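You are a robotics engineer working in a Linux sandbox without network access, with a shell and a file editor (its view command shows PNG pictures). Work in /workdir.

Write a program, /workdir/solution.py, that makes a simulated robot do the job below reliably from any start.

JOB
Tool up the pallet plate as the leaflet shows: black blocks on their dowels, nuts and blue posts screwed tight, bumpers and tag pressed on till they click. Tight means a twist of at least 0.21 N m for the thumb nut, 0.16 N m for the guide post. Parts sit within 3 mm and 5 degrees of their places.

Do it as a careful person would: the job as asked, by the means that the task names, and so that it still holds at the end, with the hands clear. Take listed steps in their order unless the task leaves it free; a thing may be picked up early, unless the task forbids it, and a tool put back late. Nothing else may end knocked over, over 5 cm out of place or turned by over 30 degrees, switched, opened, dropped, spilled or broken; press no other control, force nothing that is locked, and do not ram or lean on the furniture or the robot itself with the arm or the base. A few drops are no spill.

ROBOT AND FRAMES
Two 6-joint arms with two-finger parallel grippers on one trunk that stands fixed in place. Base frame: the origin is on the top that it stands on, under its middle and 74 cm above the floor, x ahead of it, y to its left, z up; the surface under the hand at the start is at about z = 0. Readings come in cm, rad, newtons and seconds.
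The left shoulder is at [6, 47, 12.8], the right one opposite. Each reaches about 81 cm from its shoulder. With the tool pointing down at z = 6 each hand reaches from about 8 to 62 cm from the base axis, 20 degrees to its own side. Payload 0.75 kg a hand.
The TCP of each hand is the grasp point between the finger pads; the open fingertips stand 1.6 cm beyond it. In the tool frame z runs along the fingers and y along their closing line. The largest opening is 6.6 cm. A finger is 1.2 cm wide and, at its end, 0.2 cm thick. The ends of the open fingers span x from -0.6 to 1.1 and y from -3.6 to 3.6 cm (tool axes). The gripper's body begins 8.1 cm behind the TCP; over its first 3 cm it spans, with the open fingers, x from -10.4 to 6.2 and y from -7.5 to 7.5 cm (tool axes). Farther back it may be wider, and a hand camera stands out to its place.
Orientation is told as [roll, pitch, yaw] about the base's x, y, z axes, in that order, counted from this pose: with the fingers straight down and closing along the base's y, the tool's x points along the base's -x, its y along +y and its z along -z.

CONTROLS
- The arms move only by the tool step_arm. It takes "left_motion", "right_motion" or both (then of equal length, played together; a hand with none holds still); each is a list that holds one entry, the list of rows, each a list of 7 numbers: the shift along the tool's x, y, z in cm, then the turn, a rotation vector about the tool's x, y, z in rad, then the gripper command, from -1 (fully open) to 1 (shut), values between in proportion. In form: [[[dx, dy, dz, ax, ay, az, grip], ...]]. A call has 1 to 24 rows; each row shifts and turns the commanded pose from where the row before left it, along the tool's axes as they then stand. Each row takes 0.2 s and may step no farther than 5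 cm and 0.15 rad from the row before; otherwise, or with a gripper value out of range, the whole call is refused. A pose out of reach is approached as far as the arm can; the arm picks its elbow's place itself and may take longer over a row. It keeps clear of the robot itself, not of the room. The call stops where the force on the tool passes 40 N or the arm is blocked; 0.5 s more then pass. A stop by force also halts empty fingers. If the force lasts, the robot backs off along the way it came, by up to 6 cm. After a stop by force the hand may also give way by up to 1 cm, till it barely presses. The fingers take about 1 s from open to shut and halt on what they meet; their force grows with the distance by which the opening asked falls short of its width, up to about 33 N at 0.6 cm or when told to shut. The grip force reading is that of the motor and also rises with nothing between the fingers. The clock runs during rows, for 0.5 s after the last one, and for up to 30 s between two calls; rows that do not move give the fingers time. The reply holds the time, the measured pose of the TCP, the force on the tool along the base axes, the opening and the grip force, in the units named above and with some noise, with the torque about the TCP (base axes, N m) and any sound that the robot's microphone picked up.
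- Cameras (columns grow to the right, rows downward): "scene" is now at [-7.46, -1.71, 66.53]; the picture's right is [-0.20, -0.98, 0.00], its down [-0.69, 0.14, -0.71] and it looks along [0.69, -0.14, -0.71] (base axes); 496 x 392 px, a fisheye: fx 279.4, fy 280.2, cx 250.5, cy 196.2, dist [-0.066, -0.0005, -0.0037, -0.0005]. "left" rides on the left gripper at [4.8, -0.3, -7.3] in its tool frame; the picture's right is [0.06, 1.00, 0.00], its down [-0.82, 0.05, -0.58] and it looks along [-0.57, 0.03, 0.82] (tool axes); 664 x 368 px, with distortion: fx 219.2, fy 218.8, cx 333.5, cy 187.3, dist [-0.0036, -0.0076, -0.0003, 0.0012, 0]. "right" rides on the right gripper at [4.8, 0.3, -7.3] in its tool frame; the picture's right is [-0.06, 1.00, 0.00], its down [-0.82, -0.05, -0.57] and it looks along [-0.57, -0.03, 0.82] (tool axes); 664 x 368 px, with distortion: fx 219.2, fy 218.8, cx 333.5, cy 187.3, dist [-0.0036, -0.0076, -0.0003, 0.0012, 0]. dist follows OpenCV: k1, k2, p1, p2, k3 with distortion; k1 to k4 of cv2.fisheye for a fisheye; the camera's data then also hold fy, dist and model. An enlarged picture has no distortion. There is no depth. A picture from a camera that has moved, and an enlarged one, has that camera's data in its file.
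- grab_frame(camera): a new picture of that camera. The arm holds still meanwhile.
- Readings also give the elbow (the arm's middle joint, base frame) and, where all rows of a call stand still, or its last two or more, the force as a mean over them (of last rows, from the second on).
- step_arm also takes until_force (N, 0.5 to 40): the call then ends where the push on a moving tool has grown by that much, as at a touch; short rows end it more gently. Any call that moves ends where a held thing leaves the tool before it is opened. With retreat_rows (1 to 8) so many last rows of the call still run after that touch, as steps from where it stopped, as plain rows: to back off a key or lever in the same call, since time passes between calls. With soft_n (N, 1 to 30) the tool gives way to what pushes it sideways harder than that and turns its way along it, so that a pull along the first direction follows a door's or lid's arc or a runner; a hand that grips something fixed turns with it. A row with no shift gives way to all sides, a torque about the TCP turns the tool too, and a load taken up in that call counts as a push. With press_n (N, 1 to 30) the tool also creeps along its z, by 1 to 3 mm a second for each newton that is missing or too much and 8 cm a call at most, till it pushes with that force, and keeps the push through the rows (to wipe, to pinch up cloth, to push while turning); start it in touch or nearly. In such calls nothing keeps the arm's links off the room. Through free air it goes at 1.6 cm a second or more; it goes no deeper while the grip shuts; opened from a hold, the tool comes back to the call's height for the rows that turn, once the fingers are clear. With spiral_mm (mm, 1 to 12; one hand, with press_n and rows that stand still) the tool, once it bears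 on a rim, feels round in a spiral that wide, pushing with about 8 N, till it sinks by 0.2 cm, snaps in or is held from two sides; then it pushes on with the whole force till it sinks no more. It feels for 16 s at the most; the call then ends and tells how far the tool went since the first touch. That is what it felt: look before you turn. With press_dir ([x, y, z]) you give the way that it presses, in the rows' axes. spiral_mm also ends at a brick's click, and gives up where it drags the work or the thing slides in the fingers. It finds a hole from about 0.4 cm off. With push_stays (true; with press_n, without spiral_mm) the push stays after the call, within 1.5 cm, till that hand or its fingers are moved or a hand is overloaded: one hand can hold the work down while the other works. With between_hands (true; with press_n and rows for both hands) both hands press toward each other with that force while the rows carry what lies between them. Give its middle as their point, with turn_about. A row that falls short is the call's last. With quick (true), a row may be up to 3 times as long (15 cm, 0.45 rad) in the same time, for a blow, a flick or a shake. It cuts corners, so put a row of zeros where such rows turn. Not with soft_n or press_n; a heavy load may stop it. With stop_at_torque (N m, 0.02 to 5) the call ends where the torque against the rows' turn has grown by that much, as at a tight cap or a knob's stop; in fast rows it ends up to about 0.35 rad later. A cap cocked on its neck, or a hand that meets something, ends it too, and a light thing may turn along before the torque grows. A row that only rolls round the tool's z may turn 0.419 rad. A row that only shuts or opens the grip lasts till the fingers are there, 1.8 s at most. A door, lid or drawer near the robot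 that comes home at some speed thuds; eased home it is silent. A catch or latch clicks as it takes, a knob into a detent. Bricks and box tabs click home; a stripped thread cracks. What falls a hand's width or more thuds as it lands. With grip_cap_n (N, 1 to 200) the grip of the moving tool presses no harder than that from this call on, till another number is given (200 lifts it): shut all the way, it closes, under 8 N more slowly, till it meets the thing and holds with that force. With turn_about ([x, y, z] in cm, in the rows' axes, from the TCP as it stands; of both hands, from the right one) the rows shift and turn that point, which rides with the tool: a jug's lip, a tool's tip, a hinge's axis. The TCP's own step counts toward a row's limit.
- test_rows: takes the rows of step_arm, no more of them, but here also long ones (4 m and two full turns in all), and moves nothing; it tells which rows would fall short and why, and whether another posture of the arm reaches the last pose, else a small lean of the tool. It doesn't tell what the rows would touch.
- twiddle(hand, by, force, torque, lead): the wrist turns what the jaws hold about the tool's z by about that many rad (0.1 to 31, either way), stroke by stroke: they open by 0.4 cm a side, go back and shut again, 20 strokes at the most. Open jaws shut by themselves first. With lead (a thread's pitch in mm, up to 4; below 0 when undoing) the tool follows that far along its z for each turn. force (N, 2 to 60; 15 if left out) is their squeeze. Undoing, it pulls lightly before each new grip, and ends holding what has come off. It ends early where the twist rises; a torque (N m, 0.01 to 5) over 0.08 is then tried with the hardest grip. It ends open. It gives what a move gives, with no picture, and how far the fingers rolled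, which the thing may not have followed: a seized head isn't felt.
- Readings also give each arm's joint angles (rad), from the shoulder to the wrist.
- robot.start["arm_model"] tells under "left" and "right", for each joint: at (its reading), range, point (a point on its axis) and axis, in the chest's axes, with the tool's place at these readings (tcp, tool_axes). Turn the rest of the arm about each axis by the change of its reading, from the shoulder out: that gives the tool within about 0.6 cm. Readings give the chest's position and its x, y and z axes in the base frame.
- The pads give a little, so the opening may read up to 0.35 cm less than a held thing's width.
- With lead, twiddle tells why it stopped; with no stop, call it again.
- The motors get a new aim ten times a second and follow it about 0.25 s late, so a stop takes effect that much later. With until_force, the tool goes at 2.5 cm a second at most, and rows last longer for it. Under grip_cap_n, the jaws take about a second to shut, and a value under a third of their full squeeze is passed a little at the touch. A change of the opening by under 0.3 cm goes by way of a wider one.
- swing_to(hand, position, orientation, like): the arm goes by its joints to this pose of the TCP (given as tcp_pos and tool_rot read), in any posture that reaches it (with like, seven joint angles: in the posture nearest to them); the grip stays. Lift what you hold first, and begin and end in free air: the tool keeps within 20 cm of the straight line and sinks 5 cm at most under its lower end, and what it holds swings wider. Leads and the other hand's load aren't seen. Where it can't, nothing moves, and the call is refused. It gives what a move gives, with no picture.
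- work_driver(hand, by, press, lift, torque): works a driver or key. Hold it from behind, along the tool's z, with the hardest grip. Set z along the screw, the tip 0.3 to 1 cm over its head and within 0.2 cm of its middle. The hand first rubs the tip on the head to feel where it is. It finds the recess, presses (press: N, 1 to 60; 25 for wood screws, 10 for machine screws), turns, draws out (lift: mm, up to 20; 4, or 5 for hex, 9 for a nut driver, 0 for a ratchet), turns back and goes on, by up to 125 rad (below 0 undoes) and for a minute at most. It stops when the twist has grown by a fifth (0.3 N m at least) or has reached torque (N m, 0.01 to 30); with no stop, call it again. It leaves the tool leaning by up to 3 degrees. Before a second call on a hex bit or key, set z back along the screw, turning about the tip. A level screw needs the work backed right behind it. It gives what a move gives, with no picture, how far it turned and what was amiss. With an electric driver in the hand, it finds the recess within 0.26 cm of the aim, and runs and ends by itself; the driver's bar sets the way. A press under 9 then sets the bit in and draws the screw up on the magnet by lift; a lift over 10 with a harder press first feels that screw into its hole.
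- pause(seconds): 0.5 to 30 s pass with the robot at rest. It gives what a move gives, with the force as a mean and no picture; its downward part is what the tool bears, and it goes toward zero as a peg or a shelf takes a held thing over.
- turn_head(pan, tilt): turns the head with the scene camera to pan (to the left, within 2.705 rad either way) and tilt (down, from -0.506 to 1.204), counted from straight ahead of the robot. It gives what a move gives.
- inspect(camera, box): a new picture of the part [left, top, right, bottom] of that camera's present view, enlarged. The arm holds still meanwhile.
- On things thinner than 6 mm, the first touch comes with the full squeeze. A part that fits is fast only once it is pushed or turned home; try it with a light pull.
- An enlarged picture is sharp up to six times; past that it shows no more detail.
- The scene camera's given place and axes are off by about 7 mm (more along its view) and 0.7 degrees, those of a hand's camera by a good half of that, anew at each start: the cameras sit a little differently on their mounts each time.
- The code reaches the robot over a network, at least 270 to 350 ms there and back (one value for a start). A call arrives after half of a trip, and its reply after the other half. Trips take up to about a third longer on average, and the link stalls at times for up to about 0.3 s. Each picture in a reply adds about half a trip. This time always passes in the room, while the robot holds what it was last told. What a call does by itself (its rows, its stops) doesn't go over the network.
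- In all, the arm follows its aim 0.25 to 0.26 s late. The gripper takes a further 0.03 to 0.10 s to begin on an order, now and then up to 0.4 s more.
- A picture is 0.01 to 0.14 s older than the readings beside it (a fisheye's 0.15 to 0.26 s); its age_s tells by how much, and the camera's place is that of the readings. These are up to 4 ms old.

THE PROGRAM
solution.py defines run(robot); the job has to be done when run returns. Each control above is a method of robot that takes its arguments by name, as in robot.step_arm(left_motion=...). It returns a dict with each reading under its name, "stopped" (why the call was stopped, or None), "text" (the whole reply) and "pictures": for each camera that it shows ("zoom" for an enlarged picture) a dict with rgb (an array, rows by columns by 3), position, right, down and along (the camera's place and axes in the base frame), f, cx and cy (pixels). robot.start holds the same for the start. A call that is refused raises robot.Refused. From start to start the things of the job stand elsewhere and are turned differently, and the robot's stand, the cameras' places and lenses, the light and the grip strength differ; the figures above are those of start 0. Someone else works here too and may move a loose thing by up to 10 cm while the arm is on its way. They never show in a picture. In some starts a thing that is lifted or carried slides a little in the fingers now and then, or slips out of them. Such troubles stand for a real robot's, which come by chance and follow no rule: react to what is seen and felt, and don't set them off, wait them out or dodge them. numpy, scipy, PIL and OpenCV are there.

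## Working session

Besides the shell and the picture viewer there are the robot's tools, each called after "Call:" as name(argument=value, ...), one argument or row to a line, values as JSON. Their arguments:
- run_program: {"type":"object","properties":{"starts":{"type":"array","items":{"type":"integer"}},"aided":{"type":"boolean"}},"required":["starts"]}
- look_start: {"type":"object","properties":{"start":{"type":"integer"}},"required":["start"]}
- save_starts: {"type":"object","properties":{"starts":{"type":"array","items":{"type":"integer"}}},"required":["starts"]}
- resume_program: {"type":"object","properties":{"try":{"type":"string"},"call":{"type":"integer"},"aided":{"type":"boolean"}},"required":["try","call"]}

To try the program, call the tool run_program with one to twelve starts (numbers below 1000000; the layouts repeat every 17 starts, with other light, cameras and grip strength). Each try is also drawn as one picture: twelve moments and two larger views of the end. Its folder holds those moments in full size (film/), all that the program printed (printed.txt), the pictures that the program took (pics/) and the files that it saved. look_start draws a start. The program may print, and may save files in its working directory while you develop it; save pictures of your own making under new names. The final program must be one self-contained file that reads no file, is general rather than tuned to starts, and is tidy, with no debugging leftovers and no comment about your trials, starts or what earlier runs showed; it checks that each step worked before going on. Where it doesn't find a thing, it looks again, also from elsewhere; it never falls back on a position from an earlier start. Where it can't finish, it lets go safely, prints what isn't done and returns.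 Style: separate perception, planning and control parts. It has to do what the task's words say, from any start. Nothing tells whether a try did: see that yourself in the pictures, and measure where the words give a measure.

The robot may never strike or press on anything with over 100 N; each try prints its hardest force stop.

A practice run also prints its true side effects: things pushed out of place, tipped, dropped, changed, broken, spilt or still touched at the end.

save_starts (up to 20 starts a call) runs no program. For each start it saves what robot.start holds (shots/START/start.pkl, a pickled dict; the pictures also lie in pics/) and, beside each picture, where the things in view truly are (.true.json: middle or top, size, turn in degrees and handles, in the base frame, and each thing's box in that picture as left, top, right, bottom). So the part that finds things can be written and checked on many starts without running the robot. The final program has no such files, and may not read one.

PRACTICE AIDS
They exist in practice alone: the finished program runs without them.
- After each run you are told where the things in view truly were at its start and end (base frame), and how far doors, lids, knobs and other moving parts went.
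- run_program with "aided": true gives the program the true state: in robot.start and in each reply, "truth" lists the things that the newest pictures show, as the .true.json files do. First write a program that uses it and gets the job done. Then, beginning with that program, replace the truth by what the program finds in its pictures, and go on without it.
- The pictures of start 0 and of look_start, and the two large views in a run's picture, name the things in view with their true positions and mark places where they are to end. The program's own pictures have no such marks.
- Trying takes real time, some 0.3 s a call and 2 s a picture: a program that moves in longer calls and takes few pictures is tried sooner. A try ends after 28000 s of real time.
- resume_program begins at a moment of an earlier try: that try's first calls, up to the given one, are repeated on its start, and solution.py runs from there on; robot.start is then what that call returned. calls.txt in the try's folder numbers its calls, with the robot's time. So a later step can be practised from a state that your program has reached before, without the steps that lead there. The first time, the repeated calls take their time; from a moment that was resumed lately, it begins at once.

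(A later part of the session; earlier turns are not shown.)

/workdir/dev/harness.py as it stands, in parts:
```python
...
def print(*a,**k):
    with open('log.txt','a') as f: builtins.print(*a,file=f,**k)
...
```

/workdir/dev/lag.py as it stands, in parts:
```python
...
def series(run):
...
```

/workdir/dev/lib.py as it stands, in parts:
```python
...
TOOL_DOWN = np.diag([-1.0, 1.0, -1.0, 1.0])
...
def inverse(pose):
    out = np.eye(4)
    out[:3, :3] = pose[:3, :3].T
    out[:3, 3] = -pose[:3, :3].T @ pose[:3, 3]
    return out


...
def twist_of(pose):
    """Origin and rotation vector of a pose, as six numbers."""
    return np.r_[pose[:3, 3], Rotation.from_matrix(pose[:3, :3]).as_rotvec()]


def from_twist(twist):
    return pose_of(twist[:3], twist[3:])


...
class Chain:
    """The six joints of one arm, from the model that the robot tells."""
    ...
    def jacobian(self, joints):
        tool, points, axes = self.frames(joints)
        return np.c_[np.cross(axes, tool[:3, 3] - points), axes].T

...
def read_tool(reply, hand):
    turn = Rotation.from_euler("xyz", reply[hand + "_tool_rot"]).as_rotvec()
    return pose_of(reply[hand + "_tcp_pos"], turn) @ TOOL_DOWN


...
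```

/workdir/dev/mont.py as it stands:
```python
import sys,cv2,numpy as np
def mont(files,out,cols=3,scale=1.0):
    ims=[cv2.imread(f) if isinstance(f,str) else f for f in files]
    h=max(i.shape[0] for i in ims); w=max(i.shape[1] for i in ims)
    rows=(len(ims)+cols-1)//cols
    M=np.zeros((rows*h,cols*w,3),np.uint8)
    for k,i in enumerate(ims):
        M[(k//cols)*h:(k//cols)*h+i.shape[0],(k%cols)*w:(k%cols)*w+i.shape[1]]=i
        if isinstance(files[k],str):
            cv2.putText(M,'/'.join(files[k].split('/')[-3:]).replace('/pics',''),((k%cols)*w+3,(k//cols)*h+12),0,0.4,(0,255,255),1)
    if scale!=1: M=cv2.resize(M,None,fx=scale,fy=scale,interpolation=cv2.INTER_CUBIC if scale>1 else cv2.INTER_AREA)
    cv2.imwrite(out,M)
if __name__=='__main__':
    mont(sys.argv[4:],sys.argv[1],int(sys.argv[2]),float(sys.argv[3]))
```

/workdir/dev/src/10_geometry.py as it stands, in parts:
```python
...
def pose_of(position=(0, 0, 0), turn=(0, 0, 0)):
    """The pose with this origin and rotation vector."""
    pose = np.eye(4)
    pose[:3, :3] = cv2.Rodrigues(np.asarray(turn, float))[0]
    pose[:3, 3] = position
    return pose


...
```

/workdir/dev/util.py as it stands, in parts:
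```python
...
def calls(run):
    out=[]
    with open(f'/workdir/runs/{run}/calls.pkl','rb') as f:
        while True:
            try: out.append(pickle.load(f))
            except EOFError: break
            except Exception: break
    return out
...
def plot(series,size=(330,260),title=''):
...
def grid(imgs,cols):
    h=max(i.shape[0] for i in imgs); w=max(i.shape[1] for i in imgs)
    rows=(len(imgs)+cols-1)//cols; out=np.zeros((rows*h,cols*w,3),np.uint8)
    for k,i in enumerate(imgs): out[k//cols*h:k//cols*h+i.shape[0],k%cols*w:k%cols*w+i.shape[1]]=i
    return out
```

Call:
run_program(
  starts=[1,3,5,7],
  aided=true,
)

```text
start 1: the program ran to its end; ended at 513 s after 296 calls; force stops 0; side effects: none; picture: runs/013_start1/film.png
truly, at the start (base frame, cm): long nest bar middle [19.2, 24.6, 1.1], turned -65.0 degrees; locating pin middle [36.1, 23.2, 2.2], turned -65.0 degrees; low stop block middle [11.9, -18.5, 1.8], turned -125.0 degrees; short nest bar middle [29.4, 37.5, 1.1], turned 148.0 degrees; low stop block middle [29.3, -33.2, 1.8], turned 109.0 degrees; tall rest block middle [20.0, -40.9, 4.8], turned -156.0 degrees; thumb nut middle [11.6, 7.5, 0.8], turned 0.0 degrees; thumb nut middle [51.6, 39.1, 0.8], turned 62.0 degrees; guide post middle [37.5, -25.4, 7.7], turned -90.0 degrees; guide post middle [37.5, -32.6, 7.7], turned -90.0 degrees; corner bumper middle [17.3, -27.5, 1.0], turned -74.0 degrees; corner bumper middle [43.9, -21.0, 1.0], turned 145.0 degrees; corner bumper middle [7.4, -25.5, 1.0], turned -155.0 degrees; corner bumper middle [46.0, -36.6, 1.0], turned 24.0 degrees; data tag middle [19.2, 38.0, 0.6], turned -39.0 degrees; leaflet middle [58.6, 1.4, 13.3], turned -93.0 degrees
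truly, at the end (base frame, cm): long nest bar middle [29.5, 12.2, 2.3], turned -90.0 degrees; locating pin middle [24.0, 12.2, 4.0], turned -87.0 degrees; low stop block middle [11.9, -18.5, 1.8], turned -125.0 degrees; short nest bar middle [29.4, 37.5, 1.1], turned 148.0 degrees; locating pin middle [16.0, 5.8, 2.2], turned 138.0 degrees; low stop block middle [29.3, -33.2, 1.8], turned 109.0 degrees; tall rest block middle [20.0, -40.9, 4.8], turned -156.0 degrees; thumb nut middle [11.6, 7.5, 0.8], turned 0.0 degrees; thumb nut middle [29.5, 12.2, 4.1], turned -49.0 degrees; guide post middle [37.5, -25.4, 7.7], turned -90.0 degrees; guide post middle [37.5, -32.6, 7.7], turned -90.0 degrees; corner bumper middle [17.3, -27.5, 1.0], turned -74.0 degrees; corner bumper middle [43.9, -21.0, 1.0], turned 145.0 degrees; corner bumper middle [7.4, -25.5, 1.0], turned -155.0 degrees; corner bumper middle [46.0, -36.6, 1.0], turned 24.0 degrees; data tag middle [19.2, 38.0, 0.6], turned -39.0 degrees

start 3: the program ran to its end; ended at 128 s after 79 calls; force stops 0; side effects: none; picture: runs/013_start3/film.png
truly, at the start (base frame, cm): long nest bar middle [22.5, 34.7, 1.1], turned -38.0 degrees; low stop block middle [37.1, -45.0, 1.8], turned -91.0 degrees; short nest bar middle [23.3, 55.1, 1.1], turned 77.0 degrees; locating pin middle [32.3, 33.6, 2.2], turned 93.0 degrees; low stop block middle [30.8, -22.8, 1.8], turned 54.0 degrees; tall rest block middle [14.5, -15.0, 4.8], turned 63.0 degrees; thumb nut middle [50.4, 26.7, 0.8], turned -136.0 degrees; thumb nut middle [7.4, 28.4, 0.8], turned 105.0 degrees; guide post middle [37.5, -20.4, 7.7], turned -90.0 degrees; guide post middle [37.5, -27.6, 7.7], turned -90.0 degrees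; corner bumper middle [10.7, 2.9, 1.0], turned -133.0 degrees; corner bumper middle [10.8, -30.4, 1.0], turned -123.0 degrees; corner bumper middle [25.1, -25.7, 1.0], turned 132.0 degrees; corner bumper middle [18.9, -42.2, 1.0], turned -147.0 degrees; data tag middle [52.9, 40.2, 0.6], turned 159.0 degrees; leaflet middle [58.6, -0.9, 13.3], turned -85.0 degrees
truly, at the end (base frame, cm): long nest bar middle [29.5, 17.2, 2.3], turned -90.0 degrees; low stop block middle [37.1, -45.0, 1.8], turned -91.0 degrees; short nest bar middle [23.3, 55.1, 1.1], turned 77.0 degrees; locating pin middle [32.3, 33.6, 2.2], turned 93.0 degrees; low stop block middle [30.8, -22.8, 1.8], turned 54.0 degrees; tall rest block middle [14.5, -15.0, 4.8], turned 63.0 degrees; thumb nut middle [50.4, 26.7, 0.8], turned -136.0 degrees; thumb nut middle [7.3, 27.5, 0.8], turned 105.0 degrees; guide post middle [37.5, -20.4, 7.7], turned -90.0 degrees; guide post middle [37.5, -27.6, 7.7], turned -90.0 degrees; corner bumper middle [10.7, 2.9, 1.0], turned -133.0 degrees; corner bumper middle [10.8, -30.4, 1.0], turned -123.0 degrees; corner bumper middle [25.1, -25.7, 1.0], turned 132.0 degrees; corner bumper middle [18.9, -42.2, 1.0], turned -147.0 degrees; data tag middle [52.9, 40.2, 0.6], turned 159.0 degrees

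start 5: the program ran to its end; ended at 387 s after 230 calls; force stops 0; side effects: nest post is still touched; picture: runs/013_start5/film.png
truly, at the start (base frame, cm): long nest bar middle [6.5, 14.7, 1.1], turned 94.0 degrees; locating pin middle [43.4, 17.9, 2.2], turned 127.0 degrees; low stop block middle [10.1, -11.9, 1.8], turned -147.0 degrees; short nest bar middle [16.5, 34.7, 1.1], turned -137.0 degrees; locating pin middle [24.8, 29.9, 2.2], turned -108.0 degrees; low stop block middle [42.3, -9.2, 1.8], turned -10.0 degrees; tall rest block middle [51.8, -34.8, 4.8], turned -71.0 degrees; thumb nut middle [26.4, 48.1, 0.8], turned 75.0 degrees; thumb nut middle [49.4, 44.3, 0.8], turned -61.0 degrees; guide post middle [37.5, -20.4, 7.7], turned -90.0 degrees; guide post middle [37.5, -27.6, 7.7], turned -90.0 degrees; corner bumper middle [20.9, -36.4, 1.0], turned 66.0 degrees; corner bumper middle [25.9, -42.4, 1.0], turned 37.0 degrees; corner bumper middle [37.4, -34.5, 1.0], turned -169.0 degrees; corner bumper middle [43.7, -49.3, 1.0], turned 66.0 degrees; data tag middle [47.6, 30.0, 0.6], turned 5.0 degrees
truly, at the end (base frame, cm): long nest bar middle [6.5, 14.7, 1.1], turned 94.0 degrees; locating pin middle [43.4, 17.9, 2.2], turned 127.0 degrees; low stop block middle [10.1, -11.9, 1.8], turned -147.0 degrees; short nest bar middle [16.5, 34.7, 1.1], turned -137.0 degrees; locating pin middle [24.8, 29.9, 2.2], turned -108.0 degrees; low stop block middle [42.3, -9.2, 1.8], turned -10.0 degrees; tall rest block middle [28.8, -2.5, 3.0], turned -24.0 degrees; thumb nut middle [26.4, 48.1, 0.8], turned 75.0 degrees; thumb nut middle [49.4, 44.3, 0.8], turned -61.0 degrees; guide post middle [37.5, -20.4, 7.7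], turned -90.0 degrees; guide post middle [32.6, 1.5, 11.7], turned -118.0 degrees; corner bumper middle [20.9, -36.4, 1.0], turned 66.0 degrees; corner bumper middle [25.9, -42.4, 1.0], turned 37.0 degrees; corner bumper middle [37.4, -34.5, 1.0], turned -169.0 degrees; data tag middle [47.6, 30.0, 0.6], turned 5.0 degrees; leaflet middle [57.3, 0.4, 13.3], turned -89.0 degrees

start 7: the program ran to its end; ended at 644 s after 362 calls; force stops 0; side effects: none; picture: runs/013_start7/film.png
truly, at the start (base frame, cm): long nest bar middle [36.4, 18.6, 1.1], turned -104.0 degrees; low stop block middle [33.7, -45.2, 1.8], turned -172.0 degrees; short nest bar middle [27.6, 31.9, 1.1], turned 170.0 degrees; locating pin middle [7.3, 14.8, 2.2], turned -61.0 degrees; low stop block middle [51.3, -30.8, 1.8], turned -149.0 degrees; tall rest block middle [4.5, -31.3, 4.8], turned -153.0 degrees; thumb nut middle [18.0, 21.9, 0.8], turned 48.0 degrees; thumb nut middle [39.3, 36.4, 0.8], turned 104.0 degrees; guide post middle [37.5, -30.4, 7.7], turned -90.0 degrees; guide post middle [37.5, -37.6, 7.7], turned -90.0 degrees; corner bumper middle [45.3, -43.1, 1.0], turned 161.0 degrees; corner bumper middle [30.9, -57.4, 1.0], turned 86.0 degrees; corner bumper middle [20.3, -35.7, 1.0], turned -43.0 degrees; corner bumper middle [50.9, -23.4, 1.0], turned -74.0 degrees; data tag middle [16.1, 37.9, 0.6], turned 95.0 degrees; leaflet middle [57.0, 1.2, 13.3], turned -94.0 degrees
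truly, at the end (base frame, cm): long nest bar middle [36.4, 18.6, 1.1], turned -104.0 degrees; low stop block middle [33.7, -45.2, 1.8], turned -172.0 degrees; short nest bar middle [27.6, 31.9, 1.1], turned 170.0 degrees; low stop block middle [51.3, -30.8, 1.8], turned -149.0 degrees; tall rest block middle [29.5, -12.6, 3.8], turned -180.0 degrees; thumb nut middle [18.0, 21.9, 0.8], turned 48.0 degrees; thumb nut middle [39.3, 36.4, 0.8], turned 104.0 degrees; guide post middle [27.6, -3.6, 2.7], turned 122.0 degrees; guide post middle [44.0, -2.5, 1.5], turned -13.0 degrees; corner bumper middle [45.3, -43.1, 1.0], turned 161.0 degrees; corner bumper middle [30.9, -57.4, 1.0], turned 86.0 degrees; corner bumper middle [20.3, -35.7, 1.0], turned -43.0 degrees; data tag middle [16.1, 37.9, 0.6], turned 95.0 degrees; leaflet middle [57.0, 1.2, 13.3], turned -94.0 degrees; stock box middle [66.0, 42.6, 9.0], turned -87.0 degrees
```

```bash
cd /workdir; f(){ sed 's/      settle[^h]*hover/ hover/; s/  */ /g' runs/$1/log.txt | cut -c1-150; }; f 013_start1 | grep -v "^ #.*held\|^ grasp\|plate score" | head -120
```

```text
plate [29.814 0.37 1.2 0. 0. -0.001]
16 parts
fingers [ 5.148 -0.818 -7.803] 0.6468253709445015
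fingers [ 5.151 -0.822 -7.792] 0.6617335204343314
fingers [ 5.178 -0.824 -7.784] 0.647883427912934
fingers [ 5.173 -0.81 -7.787] 0.7089779637671404
left [1.704 1.643 0.571 2.236 1.386] [-0.007 -0.007 -0.002 0.035 -0.006 0.065 -0.44 -0.083 -0.676 -0.002 -0.004 0.002 0.366 0.2 -0.032 -0.001 0.001 -0
== long bar [30. 12.27 1.2 ] 2 t 33.6
 worth 2.4827236403618267 2.1
 #1 take long bar score 0.94 n 142 moved [6.6 0.2 0.3] [-0. 0.1 -0.3]
 settle [-0.1 1.9 -1.5] settle [ 0.1 0.8 -0.8] width 4.38 miss [-0.26 0.411 0.535]
 #5 target score 0.60 n 124 moved [ 0. -0. -0.] [0. 0. 0.]
 hover [ 0. 0.5 38. ] tilt [ 0.1 -0.3] [-1.8, 2.2, -0.5] 4.38 62.0
 lowered [ 0.9 -0.9 36.7] lag 2.6 [0.2, -0.3, 0.7]
 stirred [-0.2 2. 33.3] tilt [ 0.3 -0.6] [-1.5, 2.6, -1.6] 4.38 68.3
 lowered [ 0.6 1.2 32.7] lag 2.6 [0.5, 0.4, 1.3]
 stirred [-0.4 2.3 29.2] tilt [ 0.7 -0.4] [-0.6, 0.0, -3.2] 4.38 74.9
 lowered [-0.4 2.3 29.2] lag -0.9 [0.7, -0.5, -3.4]
 RESULT err [-0. -0.] stirred 0.5 [-0.1 -0.1 29.2] tilt [ 0.7 -0.5] [0.7, -0.5, -3.4] 4.38 76.1
 lowered [ 0.8 1.5 17.5] lag 3.3 [-0.2, 0.1, 0.8]
 down [ 0.8 1.5 17.5] tilt [ 0.5 -0.2] [-0.2, 0.1, 0.8] 4.38 79.4
 seen [ 1.1 -1.3 17.5] tilt [ 0.5 -0.2] [-0.2, 0.1, 0.8] 4.38 79.4
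 #8 placed score 0.73 n 179 moved [-0.5 -0.8 0.8] [-0.2 -0.2 -0. ]
 truth ([29.5, 12.2], [1.2, 3.4], -90.0, 0)
== nut [30. 12.27 3.4 ] 4 t 83.2
 worth 1.732488658692005 1.95
 #9 side score 0.51 n 185 moved [ 6.5 -1.3 3.6] [ 0.2 -0. 0. ]
 #10 side score 0.63 n 145 moved [ 6.4 -3.3 3. ] [-0.3 -0. 0. ]
 #11 take nut score 0.52 n 180 moved [ 5.9 -1.9 3.1] [ 0.1 0.1 -0. ]
 settle [-0.2 0.4 -0.7] width 2.63 miss [ 0.092 -0.591 -0.457]
 #15 target score 0.48 n 98 moved [ 0.7 0. -0. ] [-0. 0. -0.]
 hover [-0.3 0.3 16.6] tilt [-0.1 0.1] [-0.7, -1.7, 4.0] 2.63 120.5
 lowered [ 0. 0.4 12.6] lag 0.5 [-1.5, -0.4, 4.5]
 lowered [-0.2 0.4 12.2] lag 4.1 [-0.5, -0.3, 11.3]
 stirred [-1.1 0.6 7.4] tilt [ 0.1 -0.5] [-0.7, 0.6, 4.1] 2.63 128.0
 lowered [-1.1 0.6 7.4] lag -0.7 [-1.2, 0.1, 3.5]
 RESULT err [ 0. -0.] stirred 0.3 [ 0.5 -0.6 7.8] tilt [0.1 0. ] [-1.2, 0.1, 3.5] 2.63 129.2
 #19 target score 0.55 n 97 moved [ 0.8 0.1 -0. ] [-0. 0. -0.]
 hover [ 1.6 0.6 15.3] tilt [ 0.2 -0.3] [1.3, -1.5, 3.0] 2.63 140.1
 lowered [ 1.5 0.5 13.2] lag 1.1 [0.8, -3.3, 8.1]
 lowered [ 1.7 0.4 13. ] lag 4.9 [1.5, -1.9, 12.4]
 stirred [ 2.4 -0.5 12.9] tilt [-0.3 0.3] [0.2, -0.9, 13.3] 2.63 147.6
 stirred [ 2.1 0.8 12.9] tilt [0.3 0.2] [-2.4, 1.6, 10.7] 2.63 153.1
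 RESULT err [0.9 1.2] None [ 3.4 -0.3 13.1] tilt [ 0.5 -0.3] [-2.4, 1.6, 10.7] 2.63 153.1
 #23 target score 0.53 n 97 moved [ 0.6 -0.1 -0. ] [-0. 0. -0.]
 hover [ 2.7 -0.7 17.5] tilt [ 0.4 -0.3] [0.5, -1.5, 3.2] 2.63 165.1
 lowered [ 3. -0.9 13.6] lag 1.5 [0.0, -1.1, 3.9]
 lowered [ 3.1 -0.9 12.9] lag 4.8 [1.5, -2.5, 11.6]
 stirred [ 3.5 -1.6 12.9] tilt [0.3 0.2] [0.4, -0.2, 8.9] 2.63 172.8
 stirred [ 2.3 0.1 12.9] tilt [ 0.7 -0.1] [-1.5, 0.1, 11.6] 2.63 178.2
 RESULT err [ 2.4 -0.8] None [ 3.8 -1.1 13.2] tilt [ 0.8 -0.2] [-1.5, 0.1, 11.6] 2.63 178.2
 #27 target score 0.56 n 97 moved [ 0.1 0. -0. ] [-0. -0. -0.]
 hover [-1.2 2.3 17.7] tilt [ 0. -0.2] [0.0, -2.0, 2.7] 2.63 190.3
 lowered [-0.7 2.4 14. ] lag 2.0 [0.0, -0.4, 3.0]
 lowered [-0.8 2.7 13.2] lag 5.2 [0.4, -3.7, 10.9]
 stirred [-0.9 0.8 7.6] tilt [ 0.2 -0.4] [0.3, -1.2, 3.0] 2.63 197.9
 lowered [-0.9 0.8 7.6] lag -0.5 [0.7, -3.1, 3.4]
 RESULT err [-0.9 2.3] stirred 0.3 [ 0.5 -0.7 8.1] tilt [0.1 0.1] [0.7, -3.1, 3.4] 2.63 199.1
 #31 target score 0.57 n 97 moved [ 0.6 -0.1 -0. ] [-0. 0. -0.]
 hover [-2. 1. 16.8] tilt [-0.1 -0. ] [0.0, -1.9, 3.3] 2.63 212.2
 lowered [-1.8 1. 13.5] lag 1.4 [0.5, -1.2, 2.1]
 lowered [-1.5 0.9 8.4] lag 0.3 [0.4, -1.3, 1.7]
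 RESULT err [-3.1 1.6] direct [-0.2 -0.4 8.6] tilt [-0.3 -0.3] [0.4, -1.3, 1.7] 2.63 214.6
 #35 target score 0.56 n 97 moved [ 0.7 -0. -0. ] [-0. 0. -0.]
 hover [ 0.2 -1.4 16.3] tilt [0.5 0.2] [0.5, -2.5, 3.0] 2.63 227.7
 lowered [ 1.5 -2.3 14.1] lag 2.0 [1.3, -1.6, 3.2]
 stirred [ 1. -2.5 12.9] tilt [0.1 0.3] [-0.4, 1.0, 4.6] 2.63 233.9
 lowered [ 1.1 -2.5 12.9] lag 4.8 [-1.3, 2.7, 11.4]
 stirred [ 0. -1.4 12.5] tilt [0.5 0.5] [-0.1, 0.3, 11.9] 2.63 240.5
 lowered [ 0.1 -1.5 12.5] lag 4.5 [0.1, 1.2, 11.1]
 RESULT err [ 0. -0.] None [ 1.5 -2.4 13. ] tilt [ 0.7 -0.9] [0.1, 1.2, 11.1] 2.63 241.7
 #39 target score 0.61 n 97 moved [ 0.2 0.1 -0. ] [-0. 0. -0.]
 hover [ 0. 0.8 15.6] tilt [ 0.2 -0.5] [0.2, -2.0, 3.7] 2.63 253.5
 lowered [ 0.1 0.9 14. ] lag 1.9 [0.2, -1.2, 3.4]
 lowered [-0.1 0.3 12.3] lag 4.2 [-1.2, -0.4, 8.7]
 stirred [-1. 0.4 7.6] tilt [ 0.2 -0.8] [-1.7, 2.0, 2.5] 2.63 261.0
 lowered [-1. 0.4 7.6] lag -0.5 [-1.0, 1.1, 1.8]
 RESULT err [-0. 0.] stirred 0.3 [ 0.5 -0.7 7.9] tilt [ 0.1 -0. ] [-1.0, 1.1, 1.8] 2.63 262.2
 lowered [-1. 0.4 7.4] lag 3.4 [0.8, -3.4, 10.5]
 down [-1. 0.4 7.4] tilt [ 0.1 -0. ] [0.8, -3.4, 10.5] 2.63 264.0
 stroke 0 turned 2.17 dz -1.0 off [1.2 0.3 6.5] grasp [ 0.103 -0.093 2.325] T 0.15 F [-1.9, 1.4, 7.6] 2.64 267.2
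 stroke 1 turned 5.70 dz -1.3 off [0.2 0.2 5.2] grasp [0.027 0.004 2.047] T 0.07 F [-3.2, 3.8, -0.7] 2.64 275.9
 stroke 2 turned 5.70 dz -0.7 off [ 0.2 -0. 4.5] grasp [-0.096 0.023 2.059] T 0.14 F [-0.8, -0.5, -0.7] 2.65 284.6
 stroke 3 turned 5.70 dz -0.7 off [0.1 0.1 3.8] grasp [-0.157 -0.001 2.011] T 0.06 F [-1.1, 1.6, -0.7] 2.64 293.2
 stroke 4 turned 5.70 dz -1.2 off [0.2 0.2 2.6] grasp [ 0.084 -0.005 1.949] T 0.19 F [-0.8, 0.9, 0.6] 2.68 303.1
 stroke 5 turned 5.70 dz -0.9 off [0. 0.2 1.7] grasp [0.088 0. 1.979] T 0.1 F [0.5, -1.2, -0.1] 2.68 314.1
 stroke 6 turned 5.70 dz -1.2 off [0.4 0.2 0.5] grasp [ 0.097 -0.014 1.998] T 0.17 F [0.1, 0.8, -0.7] 2.66 323.5
 [178 step_arm t=330.6] stopped in row 7: the torque grew by the amount asked; RESET
 stroke 7 turned 1.98 dz -0.3 off [-6.6 0.9 0.2] grasp [-0.009 0.007 2.02 ] T -0.22 F [-1.6, 1.0, 3.1] 2.54 330.6
 seen [-5.8 1.1 -3.9] tilt [ 0.5 -0.5] [-1.6, 1.0, 3.1] 2.54 330.6
 truth ([29.5, 12.2], [3.4, 4.9], -19.0, 0)
 slow: moved -0.034 lag 0.032 T 0.22 2.63
 slow: moved -0.051 lag 0.031 T 0.21 2.63
 slow: moved -0.044 lag 0.037 T 0.34 2.63
 slow: moved -0.053 lag 0.034 T 0.35 2.63
 slow: moved -0.045 lag 0.040 T 0.40 2.63
 slow: moved -0.410 lag 0.030 T 0.32 2.54
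 slow: moved -0.406 lag 0.023 T 0.14 2.38
 seen [-5. -4.7 -4.5] tilt [1.2 1.9] [-7.4, 1.8, 4.0] 2.38 345.5
 truth ([29.5, 12.2], [3.4, 4.9], -49.0, 0)
 T -0.22
 #43 placed score 0.58 n 170 moved [-1. -1.4 1.1] [-0.1 0.2 0.2]
 truth ([29.5, 12.2], [3.4, 4.9], -49.0, 0)
== pin [24.45 12.27 2. ] 4 t 350.1
 worth 1.6632648393102172 3.2
 #44 side score 0.51 n 305 moved [ 6.6 -0.8 1.7] [-0. 0.1 0. ]
 #45 side score 0.58 n 280 moved [ 5.2 -1.3 2.3] [-0.1 -0.1 -0. ]
 #46 take pin score 0.58 n 222 moved [ 6.2 -0.5 0.1] [-0.2 -0.1 0. ]
 settle [-0. 1. -1.5] width 1.36 miss [-0.336 -0.221 -0.798]
 #50 target score 0.00 n 0 moved [0. 0. 0.] [-0. 0. -0.]
 hover [ 1. -0.5 18.7] tilt [-0.1 0.3] [0.4, -0.9, 3.0] 1.35 383.3
 lowered [ 0.4 -0.2 14.3] lag 0.8 [0.4, 0.7, 2.4]
 lowered [-0.6 -0.1 10.3] lag 0.8 [-1.1, 0.0, 2.3]
 RESULT err [-0. -0.] direct [ 0.8 -0.8 10.3] tilt [ 0.6 -0.2] [-1.1, 0.0, 2.3] 1.35 385.8
 #54 target score 0.64 n 48 moved [ 0. -0. 0.] [-0. -0. -0.]
 hover [ 1.7 0.9 17.8] tilt [ 0.1 -0.2] [0.7, -1.6, 3.7] 1.35 396.1
 lowered [ 1.9 0.8 15.3] lag 1.9 [-0.3, -1.4, 6.8]
 lowered [ 2.3 0.2 15.1] lag 5.6 [1.1, -3.1, 13.6]
 stirred [ 3.4 -1.6 15.1] tilt [-0.4 0.8] [-2.1, 2.9, 10.0] 1.35 403.5
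 stirred [ 3.4 -0.9 15.2] tilt [0.1 0.7] [1.0, -2.9, 14.6] 1.35 409.0
```

```bash
cd /workdir; f(){ sed 's/      settle[^h]*hover/ hover/; s/  */ /g' runs/$1/log.txt | cut -c1-150; }; f 013_start3 | tail -22 | grep -v "^ File\|~~~"; echo; f 013_start7 | head -50
```

```text
 #9 side score 0.55 n 187 moved [ 5. 0.5 -0.7] [ 0.2 -0. -0. ]
 #10 side score 0.44 n 188 moved [ 4.1 0.3 -0.3] [0.1 0.1 0. ]
 #11 take nut score 0.57 n 178 moved [ 5. 0.5 -0. ] [0. 0.1 0. ]
 settle [-0.2 0.9 45.8] width 0.0 miss [-1.183 16.227 8.414]
 SETBACK the part has left the fingers
 #12 take nut score 0.59 n 178 moved [-0.4 -2.6 -0.1] [0.1 0.1 0. ]
 settle [-0. 0.8 45.4] width 0.0 miss [-1.493 16.175 8.317]
 SETBACK the part has left the fingers
 #13 take nut score 0.58 n 178 moved [-0.4 -2.9 0.1] [ 0.1 0.1 -0. ]
 settle [-0.4 1. 45.8] width 0.0 miss [-1.446 15.703 7.513]
 SETBACK the part has left the fingers
Traceback (most recent call last):
AttributeError: 'NoneType' object has no attribute 'handling'


plate [28.346 -4.766 1.2 0. 0. -0.008]
16 parts
fingers [ 4.426 0.294 -7.716] 0.8420396382793532
right [0.621 0.426 0.681 0.966 1.412] [ 0.008 0.001 0.001 -0.052 -0.005 0.016 -0.011 0.691 -0.173 -0.002 0.005 0.001 0.097 0.17 -0.062 0. -0. 0. 0.001
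== tall block [ 30. -17.6 1.2] 2 t 31.2
 worth 2.0335952897701133 8.6
 #1 take tall block score 0.70 n 314 moved [2.7 0.5 0.2] [ 0.3 0. -0.4]
 settle [ 0.3 -3.7 -3. ] settle [ 0.1 -0.7 -0.7] width 3.55 miss [0.276 0.407 0.259]
 #2 held tall block score 0.44 n 271 moved [-0.8 0.8 0.3] [ 0.6 -0. 0.1]
 grasp [0.109 0.107 8.6 ] [ 0.1 -0.2] 3.55
 #3 held tall block score 0.56 n 265 moved [-0.2 -0.6 0.3] [-0.3 0.1 -0.2]
 grasp [0.129 0.046 8.576] [-0. 0.2] 3.55
 #4 plate score 0.65 n 278 moved [-0.2 -0.4 -0.8] [ 0.2 -0. 0.1]
 #5 target score 0.71 n 66 moved [ 0. -0. -0.] [-0. -0. -0.]
 hover [-0.2 -0. 14.7] tilt [0.1 0.1] [0.1, 1.5, 0.8] 3.55 58.8
 lowered [ 0. 0.2 11.3] lag 1.6 [0.7, 2.0, 2.4]
 lowered [-0.8 0.5 9.6] lag 3.9 [1.4, 3.2, 8.1]
 stirred [-0.9 0.8 6.6] tilt [ 0.3 -0.3] [0.5, 3.5, 1.4] 3.55 66.4
 lowered [-0.7 0.8 6.5] lag 0.8 [0.1, 2.0, 1.8]
 #6 held tall block score 0.53 n 275 moved [-0.2 -0.1 0.1] [-0.1 0.1 0. ]
 grasp [0.145 0.031 8.564] [-0.1 0.3] 3.55
 RESULT err [ 0. -0.] stirred 0.3 [-0.7 0.3 6.4] tilt [ 0.3 -0.3] [0.1, 2.0, 1.8] 3.55 67.8
 #7 held tall block score 0.54 n 276 moved [ 0. 0.1 -0. ] [ 0.1 -0. -0.1]
 grasp [0.141 0.042 8.568] [-0.1 0.2] 3.55
 #8 plate score 0.64 n 277 moved [-0.2 -0.5 -0.6] [0.2 0. 0.1]
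 #9 target score 0.71 n 66 moved [ 0. -0. -0.] [-0. -0. -0.]
 hover [ 1.4 -0.5 15.2] tilt [ 0. -0.2] [0.6, 1.1, -0.5] 3.55 81.6
 lowered [ 1.6 -0.2 11.5] lag 1.8 [0.7, -0.1, 0.6]
 lowered [ 1.7 -0.2 11.3] lag 5.6 [0.2, 1.8, 11.1]
 stirred [ 2.7 1.2 11.5] tilt [-0.4 -0.7] [-1.4, 0.4, 8.9] 3.55 89.2
 stirred [ 3.8 2. 11.4] tilt [-0.3 -1.1] [-1.5, -1.4, 6.4] 3.55 94.7
 #10 held tall block score 0.52 n 267 moved [-0.3 -0.3 0.1] [-0.2 0.2 0.1]
 grasp [0.169 0.014 8.554] [-0.3 0.4] 3.55
 RESULT err [ 0.5 -1.4] None [ 3.9 1.6 11.8] tilt [-0.2 -1. ] [-1.5, -1.4, 6.4] 3.55 94.7
 #11 held tall block score 0.52 n 301 moved [-0.3 0.3 -2.9] [0.2 0.3 0. ]
 grasp [0.198 0.05 8.846] [-0.6 0.2] 3.55
 #12 plate score 0.63 n 277 moved [-0.3 -0.6 -0.8] [0.2 0. 0.1]
 #13 target score 0.69 n 66 moved [-0. -0.1 -0.1] [-0. -0. -0.]
 hover [-2.7 -1. 14.6] tilt [0.2 0.2] [-2.7, -2.8, -3.1] 3.55 108.5
 lowered [-0.6 2.2 13.8] lag 4.1 [-1.4, 0.1, -0.1]
 stirred [-0.6 3.1 11.6] tilt [-0.1 -0.5] [1.2, 1.7, -0.4] 3.55 114.9
 lowered [-0.5 3.2 11.6] lag 5.9 [1.4, 3.8, 7.2]
 stirred [ 3.6 2.5 11.7] tilt [-0.6 -0.9] [2.5, 1.5, 4.3] 3.55 121.6
 lowered [ 3.5 2.5 11.7] lag 6.0 [2.1, 2.3, 4.3]
 #14 held tall block score 0.53 n 264 moved [-0.9 -0.2 0.2] [-0.2 0.6 0. ]
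 grasp [0.284 0.025 8.828] [-1.1 0.3] 3.55
 RESULT err [-2.5 -0.2] None [ 2.9 2.2 11.7] tilt [-0.1 -0.8] [2.1, 2.3, 4.3] 3.55 122.9
 #15 held tall block score 0.50 n 284 moved [ 0.1 0.2 -0. ] [ 0.1 -0. -0.1]
 grasp [0.278 0.04 8.832] [-1.1 0.2] 3.55
 #16 plate score 0.64 n 279 moved [-0.1 -0.6 -0.9] [ 0.2 -0. 0.1]
```

```bash
cd /workdir; f(){ sed 's/      settle[^h]*hover/ hover/; s/  */ /g' runs/$1/log.txt | cut -c1-130; }; f 013_start1 | grep -v "^ #.*held\|plate score" | sed -n '/== pin/,$p' | grep -v "stirred \[" | tail -42 | grep -v lowered; echo; f 013_start7 | sed -n '50,$p' | grep -v "^ #.*held\|plate score\|target\|lowered\|stirred \[" | head -75
```

```text
 grasp [ 0.249 -0.039 2.805] [ 3.6 -0.7] 1.35
 RESULT err [1.5 0.3] None [ 5.2 -2.5 15.9] tilt [-0. 2.] [1.0, -2.9, 14.6] 1.35 409.0
 grasp [ 0.363 -0.055 2.871] [ 1.4 -0.4] 1.35
 #58 target score 0.71 n 48 moved [0.9 0.1 0. ] [0. 0. 0.]
 hover [-0.3 -3.2 17.5] tilt [0.4 0.2] [0.7, -1.8, 2.0] 1.35 421.7
 grasp [ 0.377 -0.051 2.885] [ 0.9 -0.3] 1.35
 RESULT err [ 0. -2.5] stirred 0.5 [ 1. -1.3 8.5] tilt [ 1. -0.6] [-0.1, 0.8, 3.5] 1.35 435.9
 grasp [ 0.375 -0.055 2.873] [ 1.1 -0.3] 1.35
 #62 target score 0.66 n 48 moved [-0.1 -0. 0.1] [-0. -0. 0.]
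 hover [-2.1 -1.5 18.2] tilt [0.4 0.3] [-1.5, 1.1, 3.3] 1.35 448.6
 grasp [ 0.481 -0.08 2.843] [-0.2 -0.2] 1.35
 RESULT err [-2.4 -0.6] stirred 0.5 [ 0.8 -1. 10.5] tilt [ 1.1 -0.6] [-1.4, -0.2, 2.9] 1.35 462.7
 grasp [ 0.539 -0.091 2.885] [-1.5 0.1] 1.35
 #66 target score 0.70 n 48 moved [0.1 0. 0.1] [-0. -0. -0.]
 hover [-1.8 3.1 17.5] tilt [0.6 0.3] [1.4, -1.4, 3.5] 1.35 475.5
 grasp [ 0.176 -0.096 2.717] [8.7 0.1] 1.35
 RESULT err [-1.7 3.1] stirred 0.5 [ 0.2 -0.2 9.6] tilt [-1.7 9.7] [-1.5, 1.2, 1.7] 1.35 489.7
 grasp [ 0.076 -0.099 2.601] [11.9 0.1] 1.35
 #70 target score 0.91 n 11 moved [0.3 0.4 0. ] [-0. 0. 0.]
 hover [-0.6 -1. 16.7] tilt [0.5 0.1] [-1.3, -1.4, 2.4] 1.35 502.8
 grasp [ 0.042 -0.069 2.677] [11.8 -0.5] 1.35
 RESULT err [ 0. -0.] direct [ 0.6 -1.3 9.9] tilt [ 0.1 -0.2] [-0.8, -0.8, 4.4] 1.35 505.2
 down [-0.6 -0.2 4.5] tilt [ 0.1 -0.3] [-0.4, -0.8, 10.0] 1.35 508.3
 grasp [ 0.049 -0.07 2.673] [11.7 -0.4] 1.35
 seen [ 0.8 -0.9 4.7] tilt [ 0.1 -0.3] [-0.4, -0.8, 10.0] 1.35 508.3
 #73 placed score 0.74 n 150 moved [-0.3 -0.8 0.9] [-0.5 -0. 0. ]
 truth ([24.0, 12.2], [1.8, 6.2], -87.0, 0)

 hover [ 0.6 3.1 14.6] tilt [-0. -0.1] [1.3, 3.3, 0.1] 3.55 136.8
 grasp [0.326 0.018 8.814] [-1.4 0.4] 3.55
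 RESULT err [-0.6 2.4] None [ 2.2 4.2 11.9] tilt [-0.1 -0.5] [-1.7, -1.5, 6.4] 3.55 149.9
 grasp [0.324 0.025 8.817] [-1.4 0.3] 3.55
 hover [ 3.4 0.9 14.7] tilt [0.2 0.2] [-0.9, 1.3, -2.2] 3.55 163.5
 grasp [0.383 0.013 8.799] [-1.8 0.4] 3.55
 RESULT err [3.3 1.2] None [ 7.6 3.1 11.9] tilt [-0.2 -0.6] [1.8, 1.5, 5.1] 3.55 177.8
 grasp [0.381 0.02 8.809] [-1.8 0.4] 3.55
 hover [ 1.3 1.2 14.2] tilt [-0. -0.2] [-2.4, -1.7, -2.6] 3.55 191.5
 grasp [0.468 0.005 8.794] [-2.4 0.5] 3.55
 RESULT err [-0. 0.] None [ 4. 3.3 11.9] tilt [ 0.1 -1.1] [-0.6, -1.1, 4.8] 3.55 205.9
 grasp [0.467 0.008 8.801] [-2.4 0.4] 3.55
 hover [ 0.4 1.1 14. ] tilt [ 0.2 -0.3] [-1.4, 0.4, -1.0] 3.55 219.1
 grasp [0.47 0.012 8.783] [-2.4 0.4] 3.55
 RESULT err [-0. 0.] None [ 3.5 2.4 12. ] tilt [-0.1 -0.9] [-1.5, -1.5, -0.9] 3.55 230.9
 grasp [0.476 0.007 8.79 ] [-2.5 0.5] 3.55
 hover [ 0.4 -0.1 14.1] tilt [0.1 0. ] [-3.3, -4.0, -5.2] 3.55 244.4
 grasp [0.472 0.013 8.788] [-2.5 0.4] 3.55
 RESULT err [0. 0.] None [ 3. 3.3 13.4] tilt [-0.3 -0.9] [-0.3, -1.3, -2.1] 3.55 256.2
 grasp [0.477 0.011 8.795] [-2.5 0.4] 3.55
 hover [ 0.8 -0.5 14.2] tilt [ 0.2 -0.1] [-2.2, -4.1, -5.8] 3.55 269.6
 grasp [0.472 0.017 8.806] [-2.5 0.4] 3.55
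 RESULT err [0. 0.] None [ 2.6 3.7 13.6] tilt [-0.2 -1.1] [-0.3, 2.0, -2.8] 3.55 281.4
 down [ 3.5 4.7 38.4] tilt [-0.5 -1.5] [0.6, 1.4, 0.7] 3.55 285.2
 grasp [0.475 0.013 8.806] [-2.5 0.4] 3.55
 seen [ 3.8 4.4 38.1] tilt [-0.6 -1.5] [0.6, 1.4, 0.7] 3.55 285.2
 #40 placed score 0.10 n 328 moved [-0.9 -1.1 -1.8] [-0.2 0.6 -0.3]
 truth ([29.1, -12.2], [1.2, 6.4], -171.0, 80)
== post [33.32 -8.56 1.2 ] 8 t 289.1
 worth 3.5313833104719112 10.0
 #41 take post score 0.85 n 174 moved [ 3.4 -2.7 -2.1] [-0.1 -0. -0. ]
 settle [-0.6 -0.8 -3.8] width 2.82 miss [-0.288 -0.461 -1.527]
 grasp [ 0.044 -0.014 9.718] [-0.3 0.5] 2.82
 grasp [ 0.057 -0.012 9.722] [-0.3 0.5] 2.82
 hover [-0.5 1.5 17.9] tilt [ 0.3 -0.5] [-0.7, -2.5, -0.9] 2.82 318.0
 grasp [ 0.279 -0.028 9.704] [-1.9 0.6] 2.82
 RESULT err [ 0. -0.] None [ 1.9 3.3 14.7] tilt [ 1.1 -0.6] [2.0, 1.4, 4.6] 2.82 332.4
 grasp [ 0.284 -0.024 9.706] [-1.9 0.6] 2.82
 hover [-0.4 -0.8 18.1] tilt [ 0.3 -0.4] [-0.7, -1.2, -0.6] 2.81 345.6
 grasp [0.206 0.005 9.713] [-1.4 0.4] 2.81
 RESULT err [-0.9 -1.2] stirred 0.5 [0.8 1.1 9.8] tilt [-0. -1.1] [0.7, -0.6, -0.6] 2.81 359.9
 grasp [0.225 0.011 9.711] [-1.5 0.4] 2.81
 hover [ 1.1 3.6 18. ] tilt [ 0.3 -0.5] [-0.8, -2.5, -0.4] 2.81 373.5
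 grasp [ 0.258 -0.005 9.691] [-1.8 0.5] 2.81
 RESULT err [0.2 2.5] None [ 3.4 8. 14.9] tilt [ 0. -1.3] [1.4, 1.4, 4.5] 2.81 387.8
 grasp [0.266 0. 9.693] [-1.8 0.4] 2.81
 hover [-2.1 2.1 17.9] tilt [ 0.4 -0.3] [0.9, -1.1, 1.9] 2.81 401.4
 grasp [ 0.405 -0.072 9.657] [-2.7 0.9] 2.81
 RESULT err [-2.3 1. ] None [-2. 1.4 14.6] tilt [ 0.8 -0. ] [-0.7, -2.5, 7.3] 2.81 414.4
 grasp [ 0.414 -0.071 9.658] [-2.8 0.9] 2.81
 hover [ 3.7 0.4 19.1] tilt [ 0.6 -0.3] [-2.9, -4.3, -2.2] 2.81 427.7
 grasp [ 0.473 -0.064 9.654] [-3.2 0.9] 2.81
 RESULT err [ 3.5 -0.6] None [ 5. 5.9 14.8] tilt [ 0.6 -1.2] [1.0, 0.9, 4.3] 2.81 442.0
 grasp [ 0.482 -0.059 9.655] [-3.2 0.8] 2.81
 hover [-1.5 0.7 17.4] tilt [ 1. -0.3] [-2.4, -2.4, -1.8] 2.81 455.6
 grasp [ 0.355 -0.023 9.649] [-2.4 0.6] 2.81
 RESULT err [ 0. -0.] None [ 1.9 5.5 15. ] tilt [-0.2 -1.6] [-0.2, 0.2, 4.7] 2.81 469.9
 grasp [ 0.359 -0.024 9.656] [-2.4 0.6] 2.81
 hover [ 0.5 0.2 17.9] tilt [0.8 0. ] [-2.5, -5.3, -3.3] 2.81 483.2
 grasp [ 0.356 -0.018 9.652] [-2.4 0.6] 2.81
 RESULT err [ 0. -0.] None [ 2.2 3.4 17.2] tilt [ 0.4 -0.6] [1.4, 2.1, 0.5] 2.81 494.9
 grasp [ 0.36 -0.017 9.65 ] [-2.4 0.6] 2.81
 hover [ 2.2 1.2 18.4] tilt [ 0.4 -0. ] [0.1, -0.6, -2.2] 2.81 508.3
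 grasp [ 0.357 -0.013 9.653] [-2.4 0.5] 2.81
 RESULT err [-0. 0.] None [ 3.1 3.5 16.8] tilt [ 0.3 -0.5] [1.2, 1.2, -0.4] 2.81 520.2
 grasp [ 0.361 -0.012 9.653] [-2.4 0.5] 2.81
 hover [ 0.9 2.1 18.4] tilt [ 0.9 -0.1] [-0.9, -3.0, -2.3] 2.81 533.8
 grasp [ 0.39 -0.011 9.655] [-2.6 0.5] 2.81
 RESULT err [-0. 0.] None [ 2.3 5.3 14.6] tilt [ 0.7 -0.9] [1.6, 1.8, 5.0] 2.81 548.1
 down [ 2.8 4.3 35.4] tilt [ 0.4 -0.6] [4.4, 5.2, 1.6] 2.81 552.0
 stroke 0 turned 2.43 dz -0.4 off [ 6.8 9.2 35.1] grasp [ 0.39 -0.011 9.655] T 0.05 F [-2.1, -3.5, -1.6] 2.81 554.0
 #79 placed score 0.10 n 175 moved [-1. -3.1 -1.3] [-1.3 -0. -0. ]
 truth ([44.0, -2.5], [-0.4, 3.4], -13.0, 90)
== post [26.68 -8.56 1.2 ] 2 t 563.8
 worth 3.1890671373005404 12.0
```

```bash
cd /workdir/dev; cat > drift.py <<'E'
from lag import *
def get(run,h):
    C=calls(run); st=C[0][2]; ch=Chain(st['arm_model'][h],pose_of(st['chest position']))
    out=[]
    for x in series(run):
        if x['h']!=h: continue
        r=C[x['k']][2]; q=np.array(r[h+'_joint angles'])[Chain.JOINTS]
        J=ch.jacobian(q); tau=J[:3].T@np.array(x['F'])/100+J[3:].T@np.array(x['T'])
        out.append((x['k'],x['since'],x['lag'],tau,x['n']))
    return out
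if __name__=='__main__':
    ims=[]
    for run,h in(('013_start7','right'),('013_start1','left')):
        D=get(run,h); k=np.array([d[0] for d in D]); lag=np.array([d[2] for d in D]); tau=np.array([d[3] for d in D])
        for j in (1,2,3,4):
            dl,dt=np.diff(lag[:,j]),np.diff(tau[:,j]); c=dl@dt/(dt@dt)
            print(run,j+1,'mrad per Nm',c)
            ims.append(plot([(k,lag[:,j]-c*tau[:,j],1)],title='J%d residual'%(j+1)))
    cv2.imwrite('../view/m.png',grid(ims,4))
E
python3 drift.py
```

```text
013_start7 2 mrad per Nm 3.6839378754967305
013_start7 3 mrad per Nm 2.6141177077167623
013_start7 4 mrad per Nm 6.210576215788355
013_start7 5 mrad per Nm -0.2474624142953818
013_start1 2 mrad per Nm 4.324665494187453
013_start1 3 mrad per Nm 2.6675240458276837
013_start1 4 mrad per Nm 2.324340479430017
013_start1 5 mrad per Nm -0.3706435365356293
```

View /workdir/view/m.png

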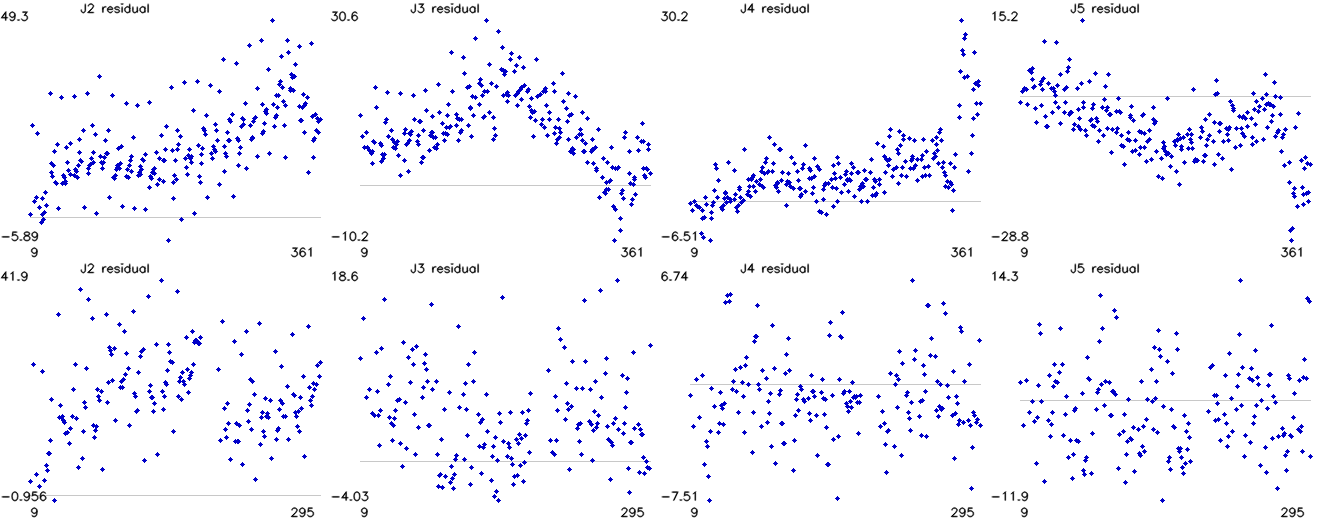

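```bash
cd /workdir/dev; cat > drift2.py <<'E'
from util import *
from lib import *
def lags(run,h,f,fc=None):
    C=CC[run]; st=C[0][2]; ch=Chain(st['arm_model'][h],pose_of(st['chest position'])); aim=None; out=[]
    for k,(n,kw,r) in enumerate(C):
        if 'refused' in r or (kw.get('hand')!=h and h+'_motion' not in kw): continue
        if n=='swing_to': aim=pose_of(kw['position'],Rotation.from_euler('xyz',kw['orientation']).as_rotvec())@TOOL_DOWN
        elif aim is not None:
            for x in kw[h+'_motion'][0]: aim=f(aim,np.array(x[:6]))
        if r['stopped']: aim=None
        if aim is None: continue
        T=read_tool(r,h); out.append(np.r_[k,(T[:3,3]-aim[:3,3])*10,twist_of(T@inverse(aim))[3:]*1e3])
    return np.array(out)
CC={r:calls(r) for r in('013_start7','013_start1','013_start5')}
H={'plain':lambda a,x:a@from_twist(x),
 'r.01/.001':lambda a,x:a@from_twist(np.r_[x[:3].round(2),x[3:].round(3)]),
 'r.1/.001':lambda a,x:a@from_twist(np.r_[x[:3].round(1),x[3:].round(3)]),
 'r.01/.01':lambda a,x:a@from_twist(np.r_[x[:3].round(2),x[3:].round(2)]),
 'r.1/.01':lambda a,x:a@from_twist(np.r_[x[:3].round(1),x[3:].round(2)]),
 'turn first':lambda a,x:a@pose_of(turn=x[3:])@pose_of(x[:3]),
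 'f16':lambda a,x:a@from_twist(x.astype(np.float16).astype(float))}
if __name__=='__main__':
    for name,f in H.items():
        print('%-10s'%name,*[lags(r,h,f)[8:,1:].std(0).round(1) for r,h in(('013_start7','right'),('013_start1','left'),('013_start5','right'))])
    L=lags('013_start7','right',H['plain'])
    cv2.imwrite('../view/m.png',grid([plot([(L[:,0],L[:,j+1],1)],size=(420,220),title='xyzabc'[j]) for j in range(6)],3))
E
python3 drift2.py
```

```text
plain      [ 3.3  3.8  5.7 14.7  8.1  7.6] [ 1.6  2.2  5.3 10.4  7.7  4.9] [ 3.2  2.   6.5 11.9  8.2  5.1]
r.01/.001  [ 3.3  4.   5.7 20.2 11.6 10.5] [ 1.5  2.1  5.1 10.6  7.7  7.7] [ 3.5  2.   6.3 11.7 15.   7.1]
r.1/.001   [ 8.2 13.8 11.9 20.2 11.6 10.5] [ 2.9  4.7  9.2 10.6  7.7  7.7] [ 5.6  3.4  7.  11.7 15.   7.1]
r.01/.01   [11.8  9.   9.6 38.3 18.7 71.3] [ 6.1  5.2  5.4 33.2 39.9 80. ] [ 8.6  2.7  5.7 22.  16.6 24.2]
r.1/.01    [15.6 18.7 16.8 38.3 18.7 71.3] [ 6.6  8.1 10.2 33.2 39.9 80. ] [10.7  4.2  8.5 22.  16.6 24.2]
turn first [10.8  6.7  8.4 14.7  8.1  7.6] [35.6 17.1  5.9 10.4  7.7  4.9] [11.   4.3  8.  11.9  8.2  5.1]
f16        [ 3.3  3.8  5.7 14.7  8.1  7.9] [ 1.6  2.2  5.2 10.4  7.7  4.9] [ 3.2  2.   6.5 11.9  8.2  5.1]
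```

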